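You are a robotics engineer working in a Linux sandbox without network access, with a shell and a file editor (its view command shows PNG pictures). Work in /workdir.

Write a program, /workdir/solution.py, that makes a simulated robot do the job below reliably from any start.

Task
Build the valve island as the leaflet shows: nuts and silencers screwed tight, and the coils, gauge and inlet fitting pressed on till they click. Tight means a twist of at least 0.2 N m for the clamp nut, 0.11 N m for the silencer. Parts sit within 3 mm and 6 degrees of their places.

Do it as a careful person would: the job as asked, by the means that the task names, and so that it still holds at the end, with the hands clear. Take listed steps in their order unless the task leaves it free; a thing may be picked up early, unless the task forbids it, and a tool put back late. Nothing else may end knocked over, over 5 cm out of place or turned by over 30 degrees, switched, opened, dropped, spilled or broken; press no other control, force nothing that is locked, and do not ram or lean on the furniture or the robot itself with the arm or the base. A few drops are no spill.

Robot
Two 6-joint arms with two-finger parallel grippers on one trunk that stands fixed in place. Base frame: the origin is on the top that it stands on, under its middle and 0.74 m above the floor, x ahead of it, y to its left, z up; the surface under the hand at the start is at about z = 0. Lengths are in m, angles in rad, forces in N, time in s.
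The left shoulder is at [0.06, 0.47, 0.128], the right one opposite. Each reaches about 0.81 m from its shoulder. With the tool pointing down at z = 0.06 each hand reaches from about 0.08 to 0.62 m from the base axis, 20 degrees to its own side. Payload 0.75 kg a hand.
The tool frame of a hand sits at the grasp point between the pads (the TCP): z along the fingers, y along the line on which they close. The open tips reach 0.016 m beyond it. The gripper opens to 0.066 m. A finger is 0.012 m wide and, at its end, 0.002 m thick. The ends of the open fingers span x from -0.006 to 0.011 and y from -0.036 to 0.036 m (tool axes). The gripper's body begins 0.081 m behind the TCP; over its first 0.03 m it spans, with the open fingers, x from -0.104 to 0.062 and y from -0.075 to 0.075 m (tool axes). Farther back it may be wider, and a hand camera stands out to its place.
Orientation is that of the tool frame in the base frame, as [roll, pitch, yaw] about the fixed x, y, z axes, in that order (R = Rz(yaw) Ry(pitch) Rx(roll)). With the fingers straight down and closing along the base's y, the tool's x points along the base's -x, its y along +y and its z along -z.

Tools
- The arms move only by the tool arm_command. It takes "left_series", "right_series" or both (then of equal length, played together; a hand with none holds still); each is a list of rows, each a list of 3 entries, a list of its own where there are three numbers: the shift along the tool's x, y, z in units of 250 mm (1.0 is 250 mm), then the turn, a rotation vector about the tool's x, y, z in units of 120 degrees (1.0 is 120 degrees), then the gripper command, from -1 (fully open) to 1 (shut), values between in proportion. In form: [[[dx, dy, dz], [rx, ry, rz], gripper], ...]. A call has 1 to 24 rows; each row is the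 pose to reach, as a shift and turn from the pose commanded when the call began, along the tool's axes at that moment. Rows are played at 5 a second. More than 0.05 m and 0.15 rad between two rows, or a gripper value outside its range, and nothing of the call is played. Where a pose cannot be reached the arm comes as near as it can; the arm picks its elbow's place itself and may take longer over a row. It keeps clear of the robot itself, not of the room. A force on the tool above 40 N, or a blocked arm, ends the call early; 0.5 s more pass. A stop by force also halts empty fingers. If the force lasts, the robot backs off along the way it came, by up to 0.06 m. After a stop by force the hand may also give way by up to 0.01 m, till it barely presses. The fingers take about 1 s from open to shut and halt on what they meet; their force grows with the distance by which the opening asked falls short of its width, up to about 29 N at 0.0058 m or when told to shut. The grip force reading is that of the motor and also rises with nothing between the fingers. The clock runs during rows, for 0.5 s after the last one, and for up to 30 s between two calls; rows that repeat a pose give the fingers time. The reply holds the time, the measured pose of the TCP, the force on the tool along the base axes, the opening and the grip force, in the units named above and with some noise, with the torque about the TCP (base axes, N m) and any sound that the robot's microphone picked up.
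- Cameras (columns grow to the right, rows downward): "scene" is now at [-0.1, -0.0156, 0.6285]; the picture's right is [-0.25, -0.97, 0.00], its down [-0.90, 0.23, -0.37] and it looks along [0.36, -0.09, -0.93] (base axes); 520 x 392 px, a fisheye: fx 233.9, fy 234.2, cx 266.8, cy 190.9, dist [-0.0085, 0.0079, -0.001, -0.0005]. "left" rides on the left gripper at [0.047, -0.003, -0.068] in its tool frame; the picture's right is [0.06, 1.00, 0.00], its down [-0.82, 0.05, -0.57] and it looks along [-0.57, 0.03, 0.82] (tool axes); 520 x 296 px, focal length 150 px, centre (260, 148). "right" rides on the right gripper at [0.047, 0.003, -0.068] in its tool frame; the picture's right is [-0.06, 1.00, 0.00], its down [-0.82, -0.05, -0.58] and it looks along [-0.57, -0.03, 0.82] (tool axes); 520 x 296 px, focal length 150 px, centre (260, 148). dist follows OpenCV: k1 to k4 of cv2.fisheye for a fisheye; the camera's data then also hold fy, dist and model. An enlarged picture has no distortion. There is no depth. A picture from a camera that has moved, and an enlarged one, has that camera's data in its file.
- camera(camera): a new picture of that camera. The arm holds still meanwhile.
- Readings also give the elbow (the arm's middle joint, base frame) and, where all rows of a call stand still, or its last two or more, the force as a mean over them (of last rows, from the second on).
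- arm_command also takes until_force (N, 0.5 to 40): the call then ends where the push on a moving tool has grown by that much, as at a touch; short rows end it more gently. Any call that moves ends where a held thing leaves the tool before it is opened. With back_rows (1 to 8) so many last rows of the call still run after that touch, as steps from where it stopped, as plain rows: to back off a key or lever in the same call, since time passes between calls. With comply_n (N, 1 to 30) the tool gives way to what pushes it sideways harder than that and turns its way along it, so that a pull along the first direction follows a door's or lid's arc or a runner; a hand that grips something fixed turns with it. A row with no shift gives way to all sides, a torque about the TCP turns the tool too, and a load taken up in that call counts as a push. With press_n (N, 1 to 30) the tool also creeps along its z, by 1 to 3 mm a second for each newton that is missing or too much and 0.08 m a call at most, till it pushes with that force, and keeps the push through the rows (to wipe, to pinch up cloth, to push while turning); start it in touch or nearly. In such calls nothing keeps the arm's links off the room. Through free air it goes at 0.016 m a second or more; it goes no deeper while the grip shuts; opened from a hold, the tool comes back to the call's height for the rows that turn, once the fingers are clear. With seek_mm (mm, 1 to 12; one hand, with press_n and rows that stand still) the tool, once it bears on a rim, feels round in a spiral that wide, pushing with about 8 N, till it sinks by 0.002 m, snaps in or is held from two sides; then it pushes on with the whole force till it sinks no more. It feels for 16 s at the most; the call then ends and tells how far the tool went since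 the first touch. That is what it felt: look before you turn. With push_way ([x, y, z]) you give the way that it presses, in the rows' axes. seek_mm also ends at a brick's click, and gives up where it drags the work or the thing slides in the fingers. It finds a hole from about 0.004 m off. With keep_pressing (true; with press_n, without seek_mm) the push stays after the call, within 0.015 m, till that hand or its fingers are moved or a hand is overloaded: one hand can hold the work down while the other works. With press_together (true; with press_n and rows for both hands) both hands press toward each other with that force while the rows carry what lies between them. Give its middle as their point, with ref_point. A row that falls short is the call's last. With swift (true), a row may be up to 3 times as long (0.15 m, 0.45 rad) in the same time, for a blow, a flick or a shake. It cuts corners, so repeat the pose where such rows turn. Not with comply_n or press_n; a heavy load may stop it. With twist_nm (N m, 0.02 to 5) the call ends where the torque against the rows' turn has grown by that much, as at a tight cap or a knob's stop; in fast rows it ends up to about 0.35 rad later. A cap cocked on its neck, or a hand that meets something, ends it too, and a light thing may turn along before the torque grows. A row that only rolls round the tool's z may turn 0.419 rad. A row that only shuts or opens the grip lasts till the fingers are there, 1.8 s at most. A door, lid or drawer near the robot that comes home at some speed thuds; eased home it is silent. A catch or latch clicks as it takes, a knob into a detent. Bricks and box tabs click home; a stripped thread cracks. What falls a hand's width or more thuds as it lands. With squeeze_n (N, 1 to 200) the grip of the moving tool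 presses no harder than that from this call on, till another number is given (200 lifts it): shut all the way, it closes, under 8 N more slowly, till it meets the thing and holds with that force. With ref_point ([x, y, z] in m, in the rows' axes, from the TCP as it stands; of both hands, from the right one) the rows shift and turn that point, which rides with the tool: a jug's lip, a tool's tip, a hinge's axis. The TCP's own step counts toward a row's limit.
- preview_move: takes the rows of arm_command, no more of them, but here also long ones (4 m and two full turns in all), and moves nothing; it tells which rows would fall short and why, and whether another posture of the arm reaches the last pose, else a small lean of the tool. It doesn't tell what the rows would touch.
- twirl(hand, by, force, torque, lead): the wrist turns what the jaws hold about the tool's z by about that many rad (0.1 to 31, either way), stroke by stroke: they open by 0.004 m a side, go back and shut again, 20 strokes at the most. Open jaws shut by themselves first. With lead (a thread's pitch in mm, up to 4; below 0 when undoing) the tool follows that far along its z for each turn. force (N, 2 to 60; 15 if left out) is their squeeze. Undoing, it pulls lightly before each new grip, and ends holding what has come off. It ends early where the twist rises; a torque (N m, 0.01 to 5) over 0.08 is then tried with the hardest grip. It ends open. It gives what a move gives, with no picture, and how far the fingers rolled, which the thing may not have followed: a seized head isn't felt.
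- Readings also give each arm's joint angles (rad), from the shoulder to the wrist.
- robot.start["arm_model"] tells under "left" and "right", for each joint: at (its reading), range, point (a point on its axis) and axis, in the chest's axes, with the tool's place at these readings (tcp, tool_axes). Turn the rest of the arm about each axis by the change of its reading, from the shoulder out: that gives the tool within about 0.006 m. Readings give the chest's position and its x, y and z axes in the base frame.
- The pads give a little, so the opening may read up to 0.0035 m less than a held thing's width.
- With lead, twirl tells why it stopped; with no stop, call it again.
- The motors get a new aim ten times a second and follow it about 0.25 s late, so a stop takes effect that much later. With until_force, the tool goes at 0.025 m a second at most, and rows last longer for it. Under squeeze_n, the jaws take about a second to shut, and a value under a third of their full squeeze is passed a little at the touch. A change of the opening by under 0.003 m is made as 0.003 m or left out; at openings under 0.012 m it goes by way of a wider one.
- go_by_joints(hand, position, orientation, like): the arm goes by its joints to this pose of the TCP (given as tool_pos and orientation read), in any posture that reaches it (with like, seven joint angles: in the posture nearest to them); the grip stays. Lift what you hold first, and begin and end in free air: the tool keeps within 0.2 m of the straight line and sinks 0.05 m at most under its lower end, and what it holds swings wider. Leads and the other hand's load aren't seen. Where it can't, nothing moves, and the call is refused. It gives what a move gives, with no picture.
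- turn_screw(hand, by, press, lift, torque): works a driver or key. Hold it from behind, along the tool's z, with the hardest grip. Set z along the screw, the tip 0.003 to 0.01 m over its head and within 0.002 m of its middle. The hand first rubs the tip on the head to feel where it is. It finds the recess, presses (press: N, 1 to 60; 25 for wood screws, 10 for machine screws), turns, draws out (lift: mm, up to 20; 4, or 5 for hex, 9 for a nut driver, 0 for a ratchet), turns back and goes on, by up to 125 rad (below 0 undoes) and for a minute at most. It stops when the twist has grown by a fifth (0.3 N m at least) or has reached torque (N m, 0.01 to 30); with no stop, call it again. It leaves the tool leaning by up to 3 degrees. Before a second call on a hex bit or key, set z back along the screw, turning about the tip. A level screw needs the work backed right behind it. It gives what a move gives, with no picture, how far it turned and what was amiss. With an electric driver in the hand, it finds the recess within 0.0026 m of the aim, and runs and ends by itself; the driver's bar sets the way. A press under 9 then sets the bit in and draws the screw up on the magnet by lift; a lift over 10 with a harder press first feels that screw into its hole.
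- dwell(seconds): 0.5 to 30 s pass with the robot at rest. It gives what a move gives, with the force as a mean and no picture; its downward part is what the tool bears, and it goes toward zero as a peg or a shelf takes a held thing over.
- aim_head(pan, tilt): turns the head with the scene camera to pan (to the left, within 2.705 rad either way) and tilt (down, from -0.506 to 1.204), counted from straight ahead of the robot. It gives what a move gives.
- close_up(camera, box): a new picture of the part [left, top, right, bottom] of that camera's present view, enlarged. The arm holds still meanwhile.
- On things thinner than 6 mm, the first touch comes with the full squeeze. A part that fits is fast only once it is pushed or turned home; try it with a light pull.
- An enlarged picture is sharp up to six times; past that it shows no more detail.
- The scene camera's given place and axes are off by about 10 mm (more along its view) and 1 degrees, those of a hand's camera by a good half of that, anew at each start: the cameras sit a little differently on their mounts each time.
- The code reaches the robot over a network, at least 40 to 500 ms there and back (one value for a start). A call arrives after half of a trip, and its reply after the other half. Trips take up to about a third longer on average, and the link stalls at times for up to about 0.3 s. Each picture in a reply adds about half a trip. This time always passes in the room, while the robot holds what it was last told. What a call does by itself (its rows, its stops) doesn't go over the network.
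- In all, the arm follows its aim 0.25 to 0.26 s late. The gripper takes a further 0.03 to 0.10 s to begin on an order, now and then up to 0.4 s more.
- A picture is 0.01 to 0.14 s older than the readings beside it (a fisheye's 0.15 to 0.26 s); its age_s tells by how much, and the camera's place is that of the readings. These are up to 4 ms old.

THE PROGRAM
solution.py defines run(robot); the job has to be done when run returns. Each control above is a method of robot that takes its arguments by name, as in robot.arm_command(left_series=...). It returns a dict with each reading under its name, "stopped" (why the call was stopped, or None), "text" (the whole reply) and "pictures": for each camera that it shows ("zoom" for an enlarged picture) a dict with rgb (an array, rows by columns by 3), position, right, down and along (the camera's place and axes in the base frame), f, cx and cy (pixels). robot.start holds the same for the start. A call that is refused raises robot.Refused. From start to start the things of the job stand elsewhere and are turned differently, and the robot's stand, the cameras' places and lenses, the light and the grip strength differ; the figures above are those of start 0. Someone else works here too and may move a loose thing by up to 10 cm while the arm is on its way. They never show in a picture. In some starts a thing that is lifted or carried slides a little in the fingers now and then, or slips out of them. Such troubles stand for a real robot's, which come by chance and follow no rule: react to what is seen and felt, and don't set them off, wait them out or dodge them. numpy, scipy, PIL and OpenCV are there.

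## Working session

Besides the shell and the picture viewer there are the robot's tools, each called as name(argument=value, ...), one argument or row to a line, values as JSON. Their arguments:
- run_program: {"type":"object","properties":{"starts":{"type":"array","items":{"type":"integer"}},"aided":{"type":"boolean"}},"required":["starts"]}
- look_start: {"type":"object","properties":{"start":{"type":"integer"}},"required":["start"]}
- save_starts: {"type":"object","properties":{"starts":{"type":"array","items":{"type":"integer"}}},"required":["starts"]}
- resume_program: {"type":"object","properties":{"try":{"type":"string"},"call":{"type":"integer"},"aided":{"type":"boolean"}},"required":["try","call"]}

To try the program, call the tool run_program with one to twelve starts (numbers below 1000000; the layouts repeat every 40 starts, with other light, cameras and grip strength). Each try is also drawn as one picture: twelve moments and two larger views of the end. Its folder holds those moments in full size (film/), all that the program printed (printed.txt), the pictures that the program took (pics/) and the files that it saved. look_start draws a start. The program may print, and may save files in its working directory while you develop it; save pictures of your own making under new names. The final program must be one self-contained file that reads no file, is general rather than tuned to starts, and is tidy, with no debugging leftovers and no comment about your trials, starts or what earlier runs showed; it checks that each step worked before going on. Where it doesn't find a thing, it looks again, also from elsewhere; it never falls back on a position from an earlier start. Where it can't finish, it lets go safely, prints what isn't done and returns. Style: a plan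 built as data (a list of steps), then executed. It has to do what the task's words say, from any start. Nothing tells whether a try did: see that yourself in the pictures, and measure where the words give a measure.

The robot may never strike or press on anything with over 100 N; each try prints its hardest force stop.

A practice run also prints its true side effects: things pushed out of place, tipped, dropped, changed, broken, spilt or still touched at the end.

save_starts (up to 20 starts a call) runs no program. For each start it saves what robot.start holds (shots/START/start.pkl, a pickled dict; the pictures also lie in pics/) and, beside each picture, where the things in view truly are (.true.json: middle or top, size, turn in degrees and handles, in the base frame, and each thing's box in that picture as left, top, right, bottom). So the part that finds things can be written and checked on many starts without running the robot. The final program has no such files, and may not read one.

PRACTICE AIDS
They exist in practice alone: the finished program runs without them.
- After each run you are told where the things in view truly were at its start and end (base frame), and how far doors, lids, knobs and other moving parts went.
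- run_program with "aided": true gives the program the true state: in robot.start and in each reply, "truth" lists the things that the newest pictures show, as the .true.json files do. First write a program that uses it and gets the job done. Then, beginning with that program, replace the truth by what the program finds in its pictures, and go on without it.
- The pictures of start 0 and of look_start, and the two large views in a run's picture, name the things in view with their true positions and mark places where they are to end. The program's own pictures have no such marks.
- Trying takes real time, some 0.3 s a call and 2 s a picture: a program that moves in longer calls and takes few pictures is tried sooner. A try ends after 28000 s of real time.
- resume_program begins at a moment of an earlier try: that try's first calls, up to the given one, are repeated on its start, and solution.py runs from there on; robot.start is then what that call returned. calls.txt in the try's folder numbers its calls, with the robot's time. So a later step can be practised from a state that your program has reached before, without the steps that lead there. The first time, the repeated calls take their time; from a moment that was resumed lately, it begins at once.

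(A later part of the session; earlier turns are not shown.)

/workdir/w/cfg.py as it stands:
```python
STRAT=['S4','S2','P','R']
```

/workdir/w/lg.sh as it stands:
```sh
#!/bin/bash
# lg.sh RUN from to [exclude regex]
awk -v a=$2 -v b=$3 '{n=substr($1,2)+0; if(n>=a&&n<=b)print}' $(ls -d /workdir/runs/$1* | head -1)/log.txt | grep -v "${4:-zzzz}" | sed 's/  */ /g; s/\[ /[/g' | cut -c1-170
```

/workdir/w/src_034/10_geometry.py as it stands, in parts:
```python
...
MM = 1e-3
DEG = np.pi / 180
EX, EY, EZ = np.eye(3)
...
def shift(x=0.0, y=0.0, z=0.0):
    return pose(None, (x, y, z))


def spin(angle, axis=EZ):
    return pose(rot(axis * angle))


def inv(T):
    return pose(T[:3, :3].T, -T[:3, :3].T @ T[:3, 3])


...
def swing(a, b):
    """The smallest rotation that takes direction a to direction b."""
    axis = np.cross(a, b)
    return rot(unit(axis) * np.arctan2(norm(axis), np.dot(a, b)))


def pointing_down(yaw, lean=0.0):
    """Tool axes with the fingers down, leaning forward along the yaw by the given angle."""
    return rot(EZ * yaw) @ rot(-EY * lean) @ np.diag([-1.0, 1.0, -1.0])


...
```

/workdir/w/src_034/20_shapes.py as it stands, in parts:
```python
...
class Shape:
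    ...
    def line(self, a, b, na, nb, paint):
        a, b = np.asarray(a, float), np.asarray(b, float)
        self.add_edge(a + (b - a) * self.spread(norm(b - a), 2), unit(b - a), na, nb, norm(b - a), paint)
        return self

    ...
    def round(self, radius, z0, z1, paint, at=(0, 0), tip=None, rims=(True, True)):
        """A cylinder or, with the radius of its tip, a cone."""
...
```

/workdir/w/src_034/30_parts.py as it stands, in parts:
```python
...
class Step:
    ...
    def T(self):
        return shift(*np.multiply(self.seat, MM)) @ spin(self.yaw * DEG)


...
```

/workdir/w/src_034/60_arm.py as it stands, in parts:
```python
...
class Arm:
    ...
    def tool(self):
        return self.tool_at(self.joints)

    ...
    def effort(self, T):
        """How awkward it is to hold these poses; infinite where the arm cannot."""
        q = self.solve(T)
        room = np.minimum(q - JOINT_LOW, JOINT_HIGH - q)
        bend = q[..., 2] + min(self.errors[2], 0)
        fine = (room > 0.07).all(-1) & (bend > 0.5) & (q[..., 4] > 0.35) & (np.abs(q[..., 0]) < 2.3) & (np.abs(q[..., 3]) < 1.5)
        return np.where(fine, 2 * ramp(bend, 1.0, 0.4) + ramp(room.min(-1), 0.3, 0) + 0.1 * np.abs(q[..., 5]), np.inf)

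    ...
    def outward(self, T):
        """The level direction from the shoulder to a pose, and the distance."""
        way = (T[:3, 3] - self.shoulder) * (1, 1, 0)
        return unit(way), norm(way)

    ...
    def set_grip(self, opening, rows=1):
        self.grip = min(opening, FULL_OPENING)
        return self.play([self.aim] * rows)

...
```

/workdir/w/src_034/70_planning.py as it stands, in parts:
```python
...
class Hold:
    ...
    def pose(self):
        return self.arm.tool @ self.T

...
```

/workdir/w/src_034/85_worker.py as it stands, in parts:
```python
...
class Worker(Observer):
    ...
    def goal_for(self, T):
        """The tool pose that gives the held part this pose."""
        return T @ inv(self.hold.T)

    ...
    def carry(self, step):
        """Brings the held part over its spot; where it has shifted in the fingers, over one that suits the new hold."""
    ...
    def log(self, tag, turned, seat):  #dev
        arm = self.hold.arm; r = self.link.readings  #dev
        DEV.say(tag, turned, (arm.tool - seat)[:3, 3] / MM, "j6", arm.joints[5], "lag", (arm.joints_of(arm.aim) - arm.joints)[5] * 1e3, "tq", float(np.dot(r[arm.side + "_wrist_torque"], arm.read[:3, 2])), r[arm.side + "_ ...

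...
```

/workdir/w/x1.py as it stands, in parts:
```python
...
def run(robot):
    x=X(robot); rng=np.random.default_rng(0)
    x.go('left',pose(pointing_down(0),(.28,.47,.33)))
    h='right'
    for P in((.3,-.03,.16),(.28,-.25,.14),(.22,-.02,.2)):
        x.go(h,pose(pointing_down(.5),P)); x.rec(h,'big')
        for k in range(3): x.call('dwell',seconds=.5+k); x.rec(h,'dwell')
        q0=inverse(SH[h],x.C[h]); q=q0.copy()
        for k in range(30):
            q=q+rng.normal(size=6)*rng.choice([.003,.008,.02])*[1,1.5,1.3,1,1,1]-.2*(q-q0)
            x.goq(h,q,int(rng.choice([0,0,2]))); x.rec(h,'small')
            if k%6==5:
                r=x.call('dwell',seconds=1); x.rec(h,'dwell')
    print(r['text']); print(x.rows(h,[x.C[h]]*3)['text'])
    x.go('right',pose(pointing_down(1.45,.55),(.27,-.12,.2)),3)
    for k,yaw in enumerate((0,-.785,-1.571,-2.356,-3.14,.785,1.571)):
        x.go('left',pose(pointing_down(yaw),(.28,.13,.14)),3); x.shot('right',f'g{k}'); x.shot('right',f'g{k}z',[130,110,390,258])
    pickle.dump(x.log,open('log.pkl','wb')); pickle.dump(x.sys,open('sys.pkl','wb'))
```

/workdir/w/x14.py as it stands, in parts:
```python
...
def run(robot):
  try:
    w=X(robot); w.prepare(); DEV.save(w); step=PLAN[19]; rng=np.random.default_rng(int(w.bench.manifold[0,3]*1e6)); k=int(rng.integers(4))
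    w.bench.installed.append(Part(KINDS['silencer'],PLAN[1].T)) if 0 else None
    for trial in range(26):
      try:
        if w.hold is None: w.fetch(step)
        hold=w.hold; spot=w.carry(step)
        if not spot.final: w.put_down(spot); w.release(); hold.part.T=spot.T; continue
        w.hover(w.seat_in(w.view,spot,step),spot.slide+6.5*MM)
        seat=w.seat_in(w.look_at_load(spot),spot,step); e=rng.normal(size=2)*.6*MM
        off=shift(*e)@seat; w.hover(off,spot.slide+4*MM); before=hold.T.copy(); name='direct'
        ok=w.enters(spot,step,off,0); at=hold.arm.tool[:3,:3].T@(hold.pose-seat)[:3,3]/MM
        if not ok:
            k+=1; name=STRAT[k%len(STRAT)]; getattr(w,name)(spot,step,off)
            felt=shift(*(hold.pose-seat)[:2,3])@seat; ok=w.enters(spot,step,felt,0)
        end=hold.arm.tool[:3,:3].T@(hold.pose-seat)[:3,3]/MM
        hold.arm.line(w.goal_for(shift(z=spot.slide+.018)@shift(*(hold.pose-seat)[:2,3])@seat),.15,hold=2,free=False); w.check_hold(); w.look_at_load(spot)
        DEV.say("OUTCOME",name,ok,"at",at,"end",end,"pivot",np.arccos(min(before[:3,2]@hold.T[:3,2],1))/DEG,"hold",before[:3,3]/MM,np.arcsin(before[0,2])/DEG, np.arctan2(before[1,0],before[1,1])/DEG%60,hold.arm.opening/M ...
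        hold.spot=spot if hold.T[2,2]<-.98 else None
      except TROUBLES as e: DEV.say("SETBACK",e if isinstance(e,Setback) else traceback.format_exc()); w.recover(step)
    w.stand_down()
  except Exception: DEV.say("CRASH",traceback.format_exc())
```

```bash
cd /workdir; cat > w/fit.sh <<'EOF'
grep -h "OUTCOME" /workdir/runs/$1*/log.txt | awk '{print $4,$5}' | sort | uniq -c
for r in /workdir/runs/$1*; do echo == $r; grep "OUTCOME\|SETBACK\|CRASH" $r/log.txt | grep -v "direct True" | sed 's/  */ /g; s/\[ /[/g; s/OUTCOME //' | cut -c1-150; done
EOF
bash w/fit.sh 035
```

```text
      6 P False
     28 P True
      7 R False
     30 R True
     15 S2 False
     24 S2 True
     36 S4 True
     87 direct True
== /workdir/runs/035_start2
[89 229s] S2 True at [0.28 0.65 -10.67] end [0.19 -0.08 -0.38] pivot 1.45 hold [-0.85 0.51 35.52] -0.84 29.86 13.5
[113 274s] P True at [-2.31 -1.83 -10.08] end [0.3 -0.58 -4.1 ] pivot 1.91 hold [-1.14 0.19 35.65] -1.16 30.05 13.5
[145 322s] R True at [0.14 -0.11 -9.92] end [-0.32 -0.47 -0.28] pivot 0.78 hold [-1.95 0.98 35.19] 0.54 30.88 13.5
[164 355s] S4 True at [-0.36 1.29 -10.17] end [-0.29 0.64 0.08] pivot 0.92 hold [-2.39 1.07 35.52] 1.21 31.1 13.5
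[187 410s] S2 True at [-0.1 1.97 -10.96] end [-0.43 0.98 -3.38] pivot 1.77 hold [-2.22 0.79 34.96] 1.29 31.16 13.5
[225 471s] P True at [-0.43 2.83 -11.23] end [0.16 -0.38 -2.46] pivot 0.15 hold [-2.94 0.42 36.02] 3.03 29.18 12.8
[259 522s] R True at [-0.19 1.16 -10.4 ] end [0.04 -0.01 -0.78] pivot 0.37 hold [-2.84 0.46 36.32] 2.62 29.06 12.8
[311 599s] S4 True at [0.03 0.33 -9.87] end [-0.01 0.55 -0.3 ] pivot 0.16 hold [-2.81 0.47 36.39] 2.5 28.89 12.8
[332 646s] S2 False at [-1.7 0.37 -11.5 ] end [-2.1 0.92 -11.39] pivot 0.36 hold [-2.65 0.26 36.1 ] 2.48 27.77 12.8
[353 689s] P True at [-0.01 -0.26 -9.99] end [-0.58 -0.15 -0.56] pivot 0.24 hold [-2.73 0.38 36.47] 2.26 28.61 12.8
[372 721s] R True at [0.5 0.36 -10.19] end [-0.1 -0.3 -0.81] pivot 0.07 hold [-2.57 0.38 36.16] 2.18 27.76 12.8
[394 757s] S4 True at [-0.37 0.54 -10.37] end [-0.4 0.22 -0.7 ] pivot 0.24 hold [-2.59 0.42 36.17] 2.21 27.68 12.8
[462 858s] S2 True at [0.21 0.73 -9.81] end [-0.13 0.53 -0.29] pivot 0.43 hold [-2.55 0.46 36.36] 1.88 27.31 12.8
[478 893s] P True at [1.58 -0.83 -11.22] end [0.36 0.11 -0.77] pivot 0.16 hold [-2.47 0.41 36.05] 2.01 27.89 12.8
[517 974s] R True at [1.48 -1.29 -11.07] end [-0.03 -0.42 -0.71] pivot 0.19 hold [-2.59 0.5 36.41] 1.91 27.46 12.8
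[535 1005s] S4 True at [-0.63 -1.05 -10.96] end [0.07 0.82 -0.26] pivot 0.69 hold [-2.44 0.49 36.29] 1.66 27.23 12.8
== /workdir/runs/035_start27
[98 208s] R True at [0.35 1.15 -10.14] end [-0.25 0.57 -0.31] pivot 0.62 hold [-1.45 0.51 31.95] 0.07 11.98 15.1
[121 258s] S4 True at [0.3 1.16 -11.93] end [2.09 -0.79 -4.7 ] pivot 30.38 hold [-1.41 0.28 31.63] 0.31 17.04 10.8
[166 347s] S2 True at [0.76 0.19 -9.74] end [-0.34 -0.01 0.4 ] pivot 0.69 hold [0.79 -0.71 32.58] -0.52 59.67 15.4
[184 376s] P True at [-0.3 0.97 -9.59] end [-0.14 0.05 -0.15] pivot 0.61 hold [1.08 -0.38 32.08] -1.22 3.3 15.4
[221 447s] R True at [-0.2 -0.07 -10.51] end [-2.02 -0.06 -2.83] pivot 6.32 hold [0.97 -0.88 32.19] -0.73 58.11 15.4
[241 475s] S4 True at [-2.07 0.98 -8.77] end [-1.46 0.44 1. ] pivot 1.83 hold [2.79 -0.98 32.16] -7.2 1.81 15.4
[277 536s] S2 False at [-2.1 -0.61 -9.32] end [-3.65 0.37 -8.61] pivot 9.73 hold [3.15 -0.91 32.02] -8.6 1.35 15.4
[318 613s] P True at [1.77 1.51 -10.5 ] end [-0.3 -0.49 -2.1 ] pivot 0.44 hold [-0.67 -0.83 32.75] -1.12 6.83 15.1
[426 769s] R False at [1. 1.77 -10.23] end [0.98 -0.14 -9.2 ] pivot 0.38 hold [-3.35 -0.87 37.4 ] 0.09 41.95 12.7
[447 806s] S4 True at [-0.77 0.03 -8.83] end [-0.93 -0.26 0.52] pivot 0.96 hold [-4.23 -1.11 37.78] 1.21 30.15 12.7
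[461 829s] S2 True at [0.34 1.16 -9.58] end [0.1 0.1 0.29] pivot 0.24 hold [-3.4 -0.9 37.27] 0.29 43.37 12.7
[481 861s] P True at [-1.6 -1.42 -10.56] end [-0.19 0.3 0.24] pivot 0.6 hold [-3.56 -1.17 37.33] 0.6 38.27 12.7
[519 924s] R True at [-2.99 0.79 -9.75] end [-1.62 0.13 1.03] pivot 0.56 hold [-4.42 -0.95 37.98] 1.34 6.75 12.7
[550 968s] S4 True at [-1.76 0.43 -9.42] end [-1.31 0.05 0.34] pivot 0.44 hold [-3.6 -1.01 37.3 ] 0.75 44.68 12.7
[608 1063s] S2 False at [-1.2 1.98 -10.07] end [-0.51 0.62 -8.88] pivot 0.13 hold [-3.45 -0.89 37.28] 0.45 45.24 12.7
== /workdir/runs/035_start28
[158 312s] R False at [1.08 1.73 -11.3 ] end [-0.62 -0.24 -9.69] pivot 2.04 hold [-1.4 -1.28 33.09] -1.35 28.35 13.4
[197 382s] S4 True at [1.46 1.22 -10.7 ] end [-0.61 0.15 0.5 ] pivot 0.88 hold [-0.8 -0.23 32.89] -1.45 28.97 13.4
[236 453s] S2 True at [-0.04 1.14 -10.43] end [-1.04 0.2 0.02] pivot 0.47 hold [-0.91 -0.29 32.25] -1.02 29.49 13.4
[252 481s] P True at [-0.35 0.19 -9.44] end [-0.8 -0.92 -3.55] pivot 1.8 hold [-0.87 -0.44 31.88] -0.96 29.86 13.4
[275 524s] R True at [-1.1 0.45 -10.13] end [-0.69 -0.54 -0.44] pivot 0.27 hold [-1.19 0.09 32.08] -0.15 29.68 13.4
[293 558s] S4 True at [0.22 -0.13 -9.8 ] end [-0.69 0.01 0.05] pivot 0.89 hold [-1.11 0.23 32.11] -0.41 30.09 13.4
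[315 611s] S2 False at [0.67 -1.65 -11.25] end [0.46 -1.39 -10.88] pivot 0.38 hold [-1.11 -0.21 31.79] -0.52 29.84 13.4
[356 687s] P True at [-0.14 0.38 -9.92] end [-0.65 -0.44 -2.79] pivot 0.45 hold [-1.04 -0.34 31.41] -0.81 29.43 13.4
[374 719s] R True at [-0.75 0.41 -9.83] end [-0.39 -0.38 -0.44] pivot 0.56 hold [-1.08 -0.23 31.39] -0.68 29.52 13.4
[432 818s] S4 True at [-1.27 0.69 -10.58] end [-0.91 0.75 -0.35] pivot 1.01 hold [-1.1 0.17 31.4 ] -0.45 30.62 13.4
[456 873s] S2 True at [0.39 1.25 -10.85] end [-0.58 -0.59 -3.34] pivot 0.22 hold [-1.14 -0.3 31.32] -0.56 29.94 13.4
[519 986s] P False at [-0.71 2.82 -10.82] end [-0.83 -0.63 -9.41] pivot 0.43 hold [-1.15 -0.03 31.32] -0.77 29.93 13.4
[578 1091s] R True at [0.38 1.85 -10.92] end [-0.59 -0.28 -0.21] pivot 0.72 hold [-1.17 -0.18 31.19] -0.72 29.83 13.4
[600 1133s] S4 True at [-0.88 1.71 -10.54] end [-0.41 0.71 -0.69] pivot 0.81 hold [-1.24 0.17 31.29] -0.69 30.78 13.4
[635 1194s] S2 True at [0.08 0.31 -10.16] end [-0.66 0.48 -0.38] pivot 0.11 hold [-1.2 -0.28 31.12] -0.69 29.95 13.4
== /workdir/runs/035_start32
[42 129s] SETBACK no hand could take the inlet fitting where it lay
[45 139s] SETBACK the inlet fitting is not where it was
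[108 283s] SETBACK the inlet fitting is not where it was
[362 701s] R True at [-1.89 0.38 -9.98] end [-0.48 -0.19 0.38] pivot 0.33 hold [1.05 0.34 36.76] -1.46 2.33 12.9
[395 759s] S4 True at [0.38 0.7 -9.85] end [0.52 -0.5 -2.81] pivot 3.72 hold [0.92 0.23 36.75] -1.26 1.85 12.9
[417 794s] S2 True at [-0.72 -1.63 -9.97] end [-0.39 -0.47 0.22] pivot 0.39 hold [-0.84 0.31 36.47] 2.63 3.15 12.9
[451 850s] P True at [0.77 0.97 -10.79] end [0.16 -0.93 -1.38] pivot 0.3 hold [-0.64 0.3 36.43] 2.23 3.66 12.9
[482 896s] R True at [0.24 0.15 -9.36] end [-0.25 -0.63 0.05] pivot 0.14 hold [-0.47 0.29 36.37] 2.01 0.01 12.9
[497 917s] S4 True at [0.67 -0.06 -9.27] end [-0.07 -0.33 -0.05] pivot 0.24 hold [-0.51 0.28 36.48] 1.92 3.66 12.9
[528 970s] S2 True at [-0.6 0.23 -9.8 ] end [-0.28 -0.35 -0.02] pivot 0.61 hold [-0.39 0.28 36.43] 1.68 4.22 12.9
[551 1014s] P True at [0.61 -1.89 -10.44] end [0.16 -0.33 -3.72] pivot 0.67 hold [0.02 0.48 36.21] 1.11 53.0 12.9
[586 1069s] R True at [0.38 0.71 -10.29] end [-0.52 -0.33 -1.08] pivot 0.65 hold [0.02 0.28 36.51] 0.71 5.22 12.9
[655 1175s] S4 True at [2.59 -1.07 -9.79] end [-0.09 -0.49 0.7 ] pivot 1.06 hold [-0.23 0.41 36.69] 0.97 6.92 12.9
[670 1208s] S2 True at [-0.76 0.64 -9.94] end [-0.91 -0.45 0.16] pivot 0.53 hold [-0.73 0.6 36.59] 2.05 8.74 12.9
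== /workdir/runs/035_start33
[47 124s] SETBACK the inlet fitting is not where it was
[115 219s] S2 True at [-0.31 -2.22 -9.32] end [-0.37 -1.96 0.16] pivot 1.22 hold [-1.21 -0.94 35.36] -0.89 29.36 13.4
[135 249s] P True at [1.58 -0.57 -10.27] end [-0.75 -0.28 -1.73] pivot 0.43 hold [-1.27 0.2 35.19] -0.84 29.8 13.4
[157 297s] R True at [0.8 -2.18 -11.94] end [-0.12 -0.29 -1.46] pivot 0.99 hold [-1.21 0.94 34.95] -0.56 30.46 13.4
[288 465s] S4 True at [0.27 -0.04 -9.87] end [-0.75 -0.73 0.45] pivot 1.24 hold [-1.13 1. 36.1 ] -1.15 29.84 13.4
[310 516s] S2 False at [-0.88 -2.64 -10.35] end [-0.85 -2.98 -10.11] pivot 0.37 hold [-1.25 1.41 36.05] -0.94 30.4 13.4
[334 557s] P True at [0.27 1.76 -10.53] end [-0.83 0.35 -3.11] pivot 1.11 hold [-1.26 1.3 35.86] -0.66 30.21 13.4
[359 604s] R True at [0.53 1.47 -9.41] end [0.24 1.47 0.28] pivot 0.61 hold [-1.6 1.11 36.14] -0.17 52.44 13.4
[381 643s] S4 True at [-0.18 -1.28 -9.44] end [-0.35 -0.61 0.58] pivot 0.7 hold [-1.3 1.13 35.99] -0.69 30.04 13.4
[401 675s] S2 True at [-0.62 0.08 -10.7 ] end [0.65 0.08 -1.15] pivot 1.82 hold [0.51 1.31 34.77] -2.38 50.81 13.4
[442 739s] P True at [-0.07 0.21 -9.68] end [-0.42 0.71 -0.07] pivot 2.14 hold [-0.91 0.89 35.79] -1.13 52.55 13.4
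[467 785s] R True at [0.79 1.69 -10.08] end [-0.87 -0.27 0.31] pivot 0.67 hold [-1.91 0.59 36.15] 0.66 29.67 13.4
[487 814s] S4 True at [-0.18 -0.93 -9.5 ] end [-0.76 -0.47 0.74] pivot 1.52 hold [-1.93 0.74 36. ] 0.78 29.72 13.4
[527 880s] S2 False at [2.04 -0.95 -10.97] end [2.24 -1.58 -10.85] pivot 0.94 hold [-2.12 1.01 35.5 ] 1.87 29.88 13.4
[582 950s] P False at [0.6 0.11 -9.45] end [0.47 0.25 -9.36] pivot 0.1 hold [-2.31 1.01 35.77] 1.72 30.01 13.4
== /workdir/runs/035_start35
[215 320s] R True at [-0.78 1.31 -9.55] end [-0.44 0.11 0.15] pivot 0.99 hold [0.63 -0.09 35.09] 0.83 3.84 15.0
[248 373s] S4 True at [-0.45 1.44 -10. ] end [-0.35 -0.18 0.1 ] pivot 0.36 hold [0.39 0.23 35.18] 1.45 5.66 15.0
[282 435s] S2 False at [-1.07 -1.61 -10.46] end [-1.52 -1. -10.3 ] pivot 2.43 hold [0.44 0.51 35.1 ] 1.36 4.72 15.0
[318 491s] P True at [-0.86 1.22 -9.74] end [-0.62 0.01 0.1 ] pivot 1.92 hold [0.87 -0.32 34.62] 0.13 5.89 15.0
[339 525s] R True at [-0.99 0.98 -10.17] end [-0.64 -0.51 0.23] pivot 3.34 hold [0.53 0.07 34.72] 1.01 7.21 13.3
[354 550s] S4 True at [-0.5 -0.09 -9.65] end [-1.01 0.19 0.07] pivot 1.02 hold [-1.08 1.29 34.65] -1.22 31.28 13.3
[376 598s] S2 False at [1.38 -1.2 -10.76] end [1.05 -1.18 -10.77] pivot 0.21 hold [-0.92 0.92 34.53] -1.82 30.04 13.3
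[395 634s] P True at [-0.67 0.75 -9.07] end [-1.03 0.22 -0.72] pivot 0.95 hold [-0.86 0.82 34.28] -2.07 51.63 13.3
[414 666s] R True at [-1.07 1.55 -10.69] end [-0.68 -0.79 -1.96] pivot 0.37 hold [-1.05 0.6 33.96] -1.57 30.59 13.3
[433 696s] S4 True at [-0.45 1.22 -10.25] end [-0.87 -0.07 0.42] pivot 0.23 hold [-0.95 0.71 33.93] -1.79 30.25 13.3
[452 742s] S2 True at [0.46 0.41 -10.28] end [-0.18 0.06 0.72] pivot 1.97 hold [-0.81 0.88 33.54] -2.17 51.29 13.3
[511 847s] P True at [1.14 -1.11 -10.65] end [-1.39 0.31 -2.04] pivot 0.62 hold [-1.42 1.15 35.03] -0.97 52.5 13.3
[535 893s] R False at [-1.09 0.06 -9.35] end [-2.05 -0.41 -9.43] pivot 0.78 hold [-1.44 1.52 35.15] -1.34 52.56 13.3
[573 957s] S4 True at [1.09 0.55 -10.82] end [-1.13 0.1 0.99] pivot 0.88 hold [-2.22 1.2 36.67] 0.82 31.63 12.6
[617 1043s] S2 False at [-1.19 2.58 -10.86] end [-1.19 3.13 -10.81] pivot 0.78 hold [-1.68 1.43 36.82] -0.27 51.65 12.6
== /workdir/runs/035_start36
[171 219s] SETBACK the inlet fitting is not where it was
[247 330s] P False at [-1.6 2.01 -10.45] end [-1.62 -0.53 -9.43] pivot 0.98 hold [-0.85 -0.01 35.35] 0.51 27.28 13.3
[266 359s] R True at [-1.29 -0.28 -9.43] end [-0.79 -1.45 0.58] pivot 0.53 hold [-0.45 0.16 35.1 ] -0.74 29.86 13.3
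[281 384s] S4 True at [0.42 0.19 -10.54] end [-1.07 -0.92 0.61] pivot 0.25 hold [-0.38 0.69 35.04] -0.83 30.41 13.3
[301 414s] S2 True at [0.22 -0.31 -9.99] end [-1.14 -0.34 0.47] pivot 0.58 hold [-0.53 1.09 35.04] -0.82 31.15 13.3
[319 440s] P True at [-0.68 0.29 -9.41] end [-0.8 -0.86 0.26] pivot 1.64 hold [-0.36 1.09 34.99] -1.34 30.62 13.3
[350 492s] R True at [1.03 0.6 -10.29] end [-1.01 -0.66 -1.34] pivot 1.34 hold [-0.21 1.57 35.18] -1.78 30.72 13.3
[406 568s] S4 True at [-1.33 0.63 -9.51] end [-1.41 -0.28 0.85] pivot 0.46 hold [-0.05 1. 34.84] -2.07 29.37 13.3
[444 623s] S2 True at [-1.78 0.4 -8.82] end [-1.25 0.19 0.81] pivot 0.35 hold [-0.23 1.25 34.86] -1.82 31.41 13.3
[496 701s] P True at [0.46 -0.78 -10.01] end [-1.3 -0.07 0.79] pivot 0.09 hold [-0.09 1.04 34.79] -2.21 29.7 13.3
[516 732s] R True at [-1.53 0.51 -8.86] end [-1.5 -0.23 0.83] pivot 0.13 hold [-0.08 1.35 34.84] -2.35 30.88 13.3
[534 758s] S4 True at [-1.49 -0.01 -9.36] end [-1.56 -0.23 0.5 ] pivot 0.21 hold [0.05 1.07 34.83] -2.75 29.21 13.3
[574 825s] S2 False at [-1.82 4.66 -9.84] end [-1.92 4.59 -9.78] pivot 0.29 hold [0.12 1.12 34.8 ] -3.06 30.12 13.3
[616 891s] P True at [2.56 0.09 -10.36] end [-1.28 -0.94 -3.85] pivot 1.52 hold [0.3 1.09 34.53] -3.41 29.28 13.3
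[658 951s] R False at [-1.27 1.57 -10.14] end [-1.15 -0.4 -8.81] pivot 0.61 hold [-0.28 1.4 34.89] -2.29 30.12 13.3
== /workdir/runs/035_start5
[387 437s] S2 True at [-1.93 -0.68 -11.33] end [-0.9 -0.16 -0.94] pivot 0.89 hold [-0.2 -0.06 34.74] -0.63 59.66 15.1
[419 490s] P True at [1.52 -1.01 -11.53] end [-0.1 -0.02 -0.98] pivot 12.46 hold [-0.13 0.13 34.5 ] -1.4 0.26 15.1
[446 545s] R False at [2.5 1.73 -9.45] end [-1.54 1.69 -9.78] pivot 1.19 hold [-7.32 -0.15 35.78] 11.73 3.14 15.1
[465 581s] S4 True at [-0.33 0.78 -10.76] end [-1.12 0.23 -0.77] pivot 1.61 hold [-1.12 -0.21 34.71] 1.04 58.71 15.1
[499 633s] S2 True at [-2.25 -0.45 -11.25] end [-1.25 0.04 -0.34] pivot 1.02 hold [-0.74 -0.1 34.75] -0.39 59.07 15.1
[584 788s] P False at [3.52 1.65 -9.79] end [2.46 0.84 -9.79] pivot 5.84 hold [-6.41 -0.98 35.23] 8.96 53.59 15.1
[602 817s] R True at [-0.02 -0.76 -10.78] end [-0.37 -0.49 -1.07] pivot 0.88 hold [-1.86 -0.28 33.82] 3.39 52.44 15.1
[649 897s] S4 True at [-0.67 0.12 -12.46] end [-4.31 -0.78 -2.96] pivot 4.45 hold [-1.11 -0.86 33.38] 3.05 55.71 13.3
[669 931s] S2 True at [-1.49 0.26 -10.07] end [-1.33 0.28 -0.54] pivot 1.55 hold [2.93 -0.26 33.43] -3.76 29.16 13.3
[691 974s] P True at [-0.53 0.11 -12.04] end [-0.86 -0.72 -2.45] pivot 2.11 hold [3.68 -0.19 32.7 ] -5.36 30.24 13.3
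[707 1001s] R True at [-1.72 0.17 -11.04] end [-0.53 0.02 -1.31] pivot 0.13 hold [2.91 0.05 32.83] -3.46 29.92 13.3
[747 1069s] S4 True at [-0.07 1.59 -12.32] end [-1.02 -0.64 -0.89] pivot 1.54 hold [2.72 -0.04 32.83] -2.8 30.93 13.3
[800 1149s] S2 True at [-1.89 0.28 -10.85] end [-1.16 -0.4 -0.97] pivot 0.43 hold [3.14 -0.22 32.16] -4.4 29.44 13.3
== /workdir/runs/035_start67
[61 131s] SETBACK the fingers did not close on the inlet fitting
[68 136s] SETBACK the inlet fitting is not where it was
[155 259s] S2 False at [1.61 0.81 -9.19] end [0.89 0.65 -9.05] pivot 2.42 hold [-0.75 -1.32 37.74] 0.79 7.95 12.7
[170 283s] P True at [-0.92 1.61 -9.48] end [-0.73 0.17 0.22] pivot 0.63 hold [1. -1.17 37.13] -1.9 34.82 12.7
[185 304s] R True at [-0.14 0.34 -9.72] end [-0.4 -0.4 -0.18] pivot 0.25 hold [0.89 -1.21 36.94] -1.48 34.27 12.7
[201 325s] S4 True at [-0.3 0.2 -9.48] end [-0.65 0.55 -0.03] pivot 0.3 hold [0.81 -1.33 37.06] -1.55 36.1 12.7
[217 359s] S2 False at [-1.87 -1.53 -10.45] end [-2.13 -1.63 -10.51] pivot 0.29 hold [0.8 -1.43 37.03] -1.61 35.55 12.7
[242 404s] P True at [2.34 0.57 -10.97] end [-0.71 0.38 -0.17] pivot 0.06 hold [0.75 -1.29 36.83] -1.25 36.37 12.7
[277 470s] R True at [0.63 -1.41 -10.5 ] end [-0.48 -0.48 -3.6 ] pivot 0.45 hold [0.71 -1.38 37. ] -1.39 36.1 12.7
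[296 499s] S4 True at [0.44 1.75 -10.61] end [-0.55 0.38 -0.09] pivot 0.18 hold [0.66 -1.32 37. ] -1.24 37.06 12.7
[332 548s] S2 True at [-0.44 0.35 -9.36] end [-0.98 0.61 0.04] pivot 0.28 hold [0.62 -1.36 37.1 ] -1.32 36.67 12.7
[353 587s] P False at [0.01 0.14 -9.41] end [-0.63 -0.79 -9.48] pivot 0.24 hold [0.64 -1.29 36.92] -1.18 37.63 12.7
[384 626s] R True at [0.18 0.17 -10.11] end [-0.59 -0.07 -0.45] pivot 0.22 hold [0.65 -1.37 36.83] -1.06 36.87 12.7
[403 654s] S4 True at [0.1 1. -10.1] end [-0.57 0.79 -0.34] pivot 0.22 hold [0.56 -1.17 36.91] -0.96 38.1 12.7
[454 733s] S2 False at [0.9 3.13 -10.44] end [0.55 3.14 -10.59] pivot 0.17 hold [0.62 -1.44 36.9 ] -0.98 47.55 12.7
[493 788s] P True at [0.03 0.61 -9.88] end [-0.56 0.37 0.28] pivot 0.23 hold [0.46 -1.24 36.93] -0.76 38.72 12.7
[529 837s] R True at [-0.69 0.18 -9.51] end [-0.65 -0.6 -0.27] pivot 0.16 hold [0.4 -1.32 37.07] -0.81 38.56 12.7
[544 859s] S4 True at [0.36 -0.93 -10.35] end [-0.74 0.31 -0.03] pivot 0.11 hold [0.44 -1.24 36.95] -0.72 38.97 12.7
[567 906s] S2 False at [-0.37 2. -11.19] end [-0.44 1.14 -10.36] pivot 0.24 hold [0.5 -1.42 36.78] -0.63 37.45 12.7
== /workdir/runs/035_start9
[152 254s] S2 False at [-0.34 -0.29 -10.4 ] end [-1.63 -0.07 -9.88] pivot 7.0 hold [-0.04 -0.24 33.03] -1.14 1.15 15.1
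[198 321s] P True at [-1.93 0.33 -9.05] end [-1.23 -0.16 -2.03] pivot 0.39 hold [1.71 -0.27 32.9 ] -7.12 0.61 15.1
[218 351s] R False at [-1.71 1.33 -9.19] end [-2.26 0.84 -8.7 ] pivot 1.12 hold [1.77 -0.37 32.77] -6.92 4.64 15.1
[233 372s] S4 True at [-2.01 1.05 -9.61] end [-1.79 0.2 0.55] pivot 0.4 hold [1.92 -0.4 32.54] -7.98 5.83 15.1
[250 395s] S2 True at [-2.26 0.62 -8.97] end [-1.52 0.33 0.48] pivot 0.58 hold [2.08 -0.24 32.36] -8.52 8.16 15.1
[271 436s] P False at [-1.99 0.63 -9.62] end [-2.42 0.31 -9.23] pivot 0.76 hold [2.41 -0.46 32.12] -9.2 58.94 15.1
[286 458s] R True at [-1.76 0.77 -9.42] end [-1.03 -0.24 0.23] pivot 1.98 hold [2.12 -0.34 32.27] -8.64 8.89 15.1
[306 486s] S4 True at [-2.12 0.57 -8.81] end [-1.31 -0.21 0.8 ] pivot 2.95 hold [1.68 -0.28 32.31] -7.18 9.26 15.1
[403 618s] S2 True at [-0.79 0.52 -9.27] end [-1.53 0.35 0.5 ] pivot 1.8 hold [1.45 0.1 32.14] -3.97 10.34 14.9
[475 713s] P True at [-1.92 0.33 -9.39] end [-0.48 -0.12 -2.4 ] pivot 0.42 hold [0.19 -0.56 31.21] -2.51 29.57 13.4
[494 741s] R False at [-1.6 -1.08 -9.41] end [-1.53 -2.43 -9.36] pivot 7.09 hold [0.19 -0.37 31.16] -2.42 29.81 13.4
[515 771s] S4 True at [-1.78 0.93 -9.77] end [-1.17 0.76 0.57] pivot 0.86 hold [2.31 -0.68 29.71] -9.69 29.05 13.4
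[537 806s] S2 True at [-3.12 -0.56 -10.39] end [-0.86 0.89 0.42] pivot 0.18 hold [2.46 -0.51 29.22] -10.52 29.63 13.4
[559 837s] P True at [-1.98 0.35 -9.28] end [-0.78 0.44 -0.01] pivot 0.54 hold [2.47 -0.48 28.62] -10.69 29.7 13.4
[579 868s] R True at [-1.37 0.87 -9.97] end [-1.16 0.02 -1.16] pivot 0.75 hold [2.52 -0.36 28.7 ] -10.82 29.92 13.4
[598 897s] S4 True at [-0.94 1.19 -10.43] end [-1.2 0.62 0.08] pivot 0.78 hold [2.44 -0.04 28.67] -10.52 30.7 13.4
```

```bash
cd /workdir; f() { echo == $1; bash w/lg.sh $1 $2 $3 "island\|hop\|neigh\|until_f\|at grasp" | cut -c1-140; }; f 034_start32 2680 2790 | grep -v settled | head -60; f 034_start67 1535 1580 | grep -v settled
```

```text
== 034_start32
[2680 2374s] part inlet fitting 0.8 [2.33 -1.8 2.53] low 2.48
[2689 2383s] gripped 13.7 14.0 32.8
[2692 2391s] held 0.83 [-0.41 0.84 0.93] [0.91 0.8 0.91]
[2693 2391s] off [-1.3 0.12 28.85 -1.27 2.05 -1.28]
[2695 2395s] held 0.81 [0.18 0. -0.3 ] [-0.31 0.01 -0.79]
[2696 2395s] off [-1.17 0.98 17.44 0.33 0.23 0.92]
[2699 2401s] lowered 1.38 [-0.51 1.38 14.93 0.51 0.36 -0.03] [0.4 -0.1 3.2]
[2700 2402s] lowered 0.59 [-0.28 1.07 12.03 0.38 0.34 -0.22] [-0.4 -0.2 1.1]
[2701 2403s] lowered 2.48 [-0.36 0.95 11.81 0.36 0.07 -0.27] [-0.3 -0.6 12.6]
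[2702 2418s] > arm_command {'press_n': 8, 'seek_mm': 4} the right tool went since the first touch: [-0.0005, 0.0053, -0.008] | stopped in ro
[2703 2419s] pushed 1 [-0.5, -1.1, -0.4] [278.41 -279.08 58.75]
[2703 2419s] FELT [-4.78 3.25 3.66 0.46 -0.39 -0.43]
[2705 2422s] held 0.69 [4.91 0.01 -4.56] [3.68 -27.42 -16.94]
[2706 2422s] off [4.12 -2.74 36.24 -16.79 -22.04 16.18]
[2713 2438s] held 0.75 [-0.21 0.2 0.03] [0.78 -0.54 -2.61]
[2714 2438s] off [-1.11 -0.06 18.33 0.16 -0.77 2.82]
[2716 2443s] lowered -2.99 [1.01 -0.16 8.29 -0.7 0.05 -0.44] [1.8 -0.3 0.5]
[2717 2444s] lowered -1.09 [1.08 -0.09 8.13 -0.49 0.02 -0.12] [3.8 2.5 -1.2]
[2718 2446s] lowered -2.88 [0.74 0.02 4.23 -0.72 0.13 0.1 ] [0.3 -3.2 4.9]
[2719 2448s] lowered -0.75 [0.83 0.16 4.31 -0.48 0.17 -0.61] [3. -0.4 -0.7]
[2720 2449s] lowered 0.69 [0.45 0.14 3.71 -0.24 0.38 -0.34] [-3.5 -4.5 16.9]
[2721 2450s] lowered 0.7 [0.46 0.14 3.7 -0.24 0.38 -0.39] [-4.8 -5.9 15.5]
[2722 2452s] lowered 2.21 [0.46 0.21 3.47 -0.33 0.29 -0.34] [-9.1 -9.8 21.6]
[2723 2452s] held 0.71 [0.27 -0.31 0.23] [-1.1 0.3 2.36]
[2724 2452s] off [-1.26 1.3 2.94 -0.01 0.64 -0.26]
[2725 2454s] pushed 20 [-2.9, -0.2, 2.9] [277.57 -291.05 47.67]
[2730 2460s] seated inlet fitting 0.82 [-0.03 -0.21 4.39 -0.43 -0.66 -79.42] [0.74 0.73 0.8 0.75 0.74 0.82 0.75 0.75 0.8 0.76 0.74 0.79]
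[2730 2460s] RESULT inlet fitting [-0.09 -0.01 4.39 -0.65 -0.33 -19.42] 
[2730 2460s] SETBACK the inlet fitting does not sit at its place
[2735 2471s] seated inlet fitting 0.8 [-0.21 -0.19 1.25 0.33 0.02 -80.73] [0.73 0.75 0.8 0.74 0.74 0.8 0.46 0.51 0.77 0.29 0.31 0.29]
[2740 2482s] gripped 13.7 14.0 32.8
[2741 2482s] held 0.83 [-0.08 1.17 1.42] [-0.77 1.36 1.25]
[2743 2486s] lowered 1.93 [-0.54 -1.6 -0.21 -0.19 0.12 -0.34] [-4.8 -3.1 5.1]
[2744 2486s] held 0.84 [-0.11 0.1 0.5 ] [0.06 1.17 9.68]
[2745 2486s] off [-0.27 -0.32 -0.49 -0.51 -0.76 -0.41]
[2746 2489s] pushed 20 [0.4, 0.1, 1.7] [278.41 -286.06 57.56]
[2747 2490s] pushed 27 [-0.4, 0.8, 6.1] [278.42 -286.05 57.56]
[2748 2492s] > arm_command {} heard: pop
[2748 2492s] pulled 5.61 [0.2 0.3 -4.2]
[2754 2502s] pushed 20 [-3.1, -1.3, 1.1] [275.95 -282.78 70.54]
[2758 2506s] seated inlet fitting 0.79 [-0.07 -0.08 0.51 0.4 -0.32 -70.26] [0.78 0.7 0.79 0.77 0.71 0.78 0.33 0.57 0.35 0.3 0.26 0.31]
[2758 2506s] RESULT inlet fitting [-0.2 -0.12 0.51 0.18 -0.45 -10.26] 
[2758 2506s] SETBACK the inlet fitting does not sit at its place
[2762 2513s] seated inlet fitting 0.79 [-0.09 -0.15 0.61 0.07 -0.08 -68.2 ] [0.79 0.74 0.77 0.79 0.74 0.77 0.45 0.47 0.5 0.25 0.3 0.29]
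[2766 2521s] gripped 13.7 14.0 32.5
[2767 2521s] held 0.78 [-1.24 0.77 0.48] [0.12 -2.39 2.17]
[2769 2525s] lowered 2.2 [-1.94 0.08 -1.48 0.25 0.19 -0.25] [-2.3 0.9 13.6]
[2770 2525s] held 0.83 [1.31 0.19 -0.95] [-0.65 0.9 1.79]
[2771 2525s] off [-0.2 -0.18 -0.51 -0.5 -0.55 -0.21]
[2772 2528s] pushed 20 [-0.4, 0.4, 1.3] [278.73 -285.66 48.54]
[2773 2529s] pushed 27 [0.2, 0.0, 0.7] [278.74 -285.66 48.53]
[2774 2530s] > arm_command {} heard: pop
[2774 2530s] pulled 5.04 [1.3 0.6 -4. ]
[2780 2541s] pushed 20 [-1.4, -2.3, 4.2] [277.49 -282.28 70.51]
[2784 2545s] seated inlet fitting 0.78 [-0.06 -0.25 1.49 0.38 -0.07 -61.64] [0.77 0.74 0.73 0.78 0.73 0.74 0.76 0.74 0.73 0.27 0.29 0.28]
[2784 2545s] RESULT inlet fitting [-0.13 -0.33 1.48 0.28 -0.24 -1.64] 
[2784 2545s] saved real 2280 cpu 117
[2785 2550s] END
== 034_start67
[1535 1954s] part inlet fitting 0.79 [0.82 0.92 2.67] low 2.48
[1539 1961s] gripped 13.5 14.0 32.9
[1542 1969s] held 0.83 [-1.27 -0.49 1.8 ] [2.25 0.74 0.53]
[1543 1969s] off [0.68 1.15 28.34 -1.21 -2.75 -0.17]
[1546 1974s] held 0.82 [-0.21 0.02 0.44] [0.26 0.28 0.46]
[1547 1974s] off [0.43 1.76 16.63 -0.21 -0.39 -0.35]
[1549 1977s] lowered -0.41 [-0.26 1.03 12.21 0.19 0.15 -0.16] [0.6 0.2 1.9]
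[1550 1978s] lowered 1.09 [-0.2 0.67 11.3 0.08 0.2 -0.16] [-0.1 -0.3 7.6]
[1551 1979s] lowered 2.02 [-0.24 -2.42 9.79 -0.44 0.18 -0.07] [-1.1 -0.2 9.5]
[1552 1993s] > arm_command {'press_n': 8, 'seek_mm': 4} the right tool went since the first touch: [-0.0001, 0.0058, -0.0097] | stopped in r
[1553 1994s] pushed 1 [0.3, 1.2, -0.1] [279.69 -228.25 54.86]
[1553 1994s] FELT [0.24 -8.46 0.15 -0.4 0.08 0.01]
[1555 1997s] held 0.75 [7.57 -1.41 -1.36] [3.41 -27.28 -13.78]
[1556 1997s] off [0.21 7.66 33.76 27.6 -2.66 12.56]
[1563 2012s] held 0.79 [0.12 0.06 -0.09] [-0.23 0.16 0.04]
[1564 2012s] off [0.26 1.82 14.09 0.07 -0.1 -0.27]
[1567 2017s] lowered -0.92 [-0.45 0.61 11.84 0.05 -0.29 -0.12] [-0.4 -0.6 5.8]
[1568 2018s] lowered 0.73 [-1.25 -1.18 11.07 -0.22 -0.24 -0.36] [-3.2 -2. 11.1]
[1569 2019s] lowered 2.58 [-1.19 -2.52 10.49 -0.32 -0.17 -0.17] [-2. -1.8 10.8]
[1570 2029s] > arm_command {'press_n': 8, 'seek_mm': 4} the right tool went since the first touch: [0.0019, 0.006, -0.0111] | stopped in row
[1571 2030s] pushed 1 [0.5, 0.4, -1.3] [282.47 -238.29 47.64]
[1571 2030s] FELT [-3.71 -8.67 -0.62 -0.17 0.24 -1.28]
[1573 2033s] held 0.51 [4.53 -0.26 -3.42] [-10.71 -69.02 3.84]
[1574 2033s] off [3.59 21.67 43.93 68.62 -7.97 -11.38]
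[1577 2050s] > arm_command {} stopped in row 21 (right hand): the force on the tool passed its limit at 45 N (the readings are from after th
[1577 2050s] SETBACK the right arm was stopped: stopped in row 21 (right hand): the force on the tool passed its limit at 45 N (the readings
```

```bash
cd /workdir; python3 - <<'EOF'
s=open('w/x14.py').read()
s=s.replace("""        hold=w.hold; spot=w.carry(step)
""","""        hold=w.hold; spot=w.carry(step)
        if spot.final:
            arm=hold.arm; rad=arm.outward(spot.T)[0]; c=[(abs(w.goal_for(spot.T@spin(j*60*DEG))[:3,0]@EY),-j*j,j) for j in range(-2,4) if np.isfinite(arm.effort(w.goal_for(spot.T@spin(j*60*DEG))))]
            j=max((round(a,1),b,j) for a,b,j in c)[2]
            if j: hold.spot=spot=replace(spot,T=spot.T@spin(j*60*DEG)); spot=w.carry(step)
""")
s=s.replace("""        hold.arm.line(w.goal_for(shift(z=spot.slide+.018)@shift""","""        regrasp=ok and end[2]>-2.5 and trial%2==0
        if regrasp:
            arm=hold.arm; T=hold.pose; arm.set_grip(.03); z=rng.choice([30,34,38.5])*MM; G=pose(pointing_down(0)*0+swing(arm.tool[:3,2],-EZ)@arm.tool[:3,:3],seat[:3,3]+EZ*(z+MM)); arm.line(shift(z=4*MM)@G,.2,hold=1); arm.line(G,.1,hold=2); arm.set_grip(0); hold.T=inv(arm.tool)@pose(swing(T[:3,2],EZ)@T[:3,:3],seat[:3,3]+EZ*MM)
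        hold.arm.line(w.goal_for(shift(z=spot.slide+.018)@shift""")
s=s.replace('''"pivot",np.arccos(min(before[:3,2]@hold.T[:3,2],1))/DEG''','''"pivot",np.arccos(min((-EZ if regrasp else before[:3,2])@hold.T[:3,2],1))/DEG''')
s=s.replace("before=hold.T.copy();","before=hold.T.copy(); op=hold.arm.opening;").replace(",hold.arm.opening/MM)",",op/MM)").replace("e=rng.normal(size=2)*.6*MM","e=rng.normal(size=2)*.75*MM").replace("range(26)","range(30)")
open('w/x14.py','w').write(s)
EOF
grep -n "class Spot" -A12 src/70_planning.py; echo "STRAT=['S4','P','S4','R']" > w/cfg.py; ./build.sh dev w/cfg.py w/x14.py
```

```text
54:class Spot:
55-    """A pose for a part, on the bench or, where it slides into place, on the manifold."""
56-    T: np.ndarray
57-    slide: float = 0.0
58-    final: bool = False
59-    landmarks: np.ndarray = None    # points of the manifold by which a camera finds it
60-
61-
62-@dataclass
63-class Hop:
64-    """One pick and place."""
65-    arm: Arm
66-    grasp: np.ndarray
2923 solution.py
```

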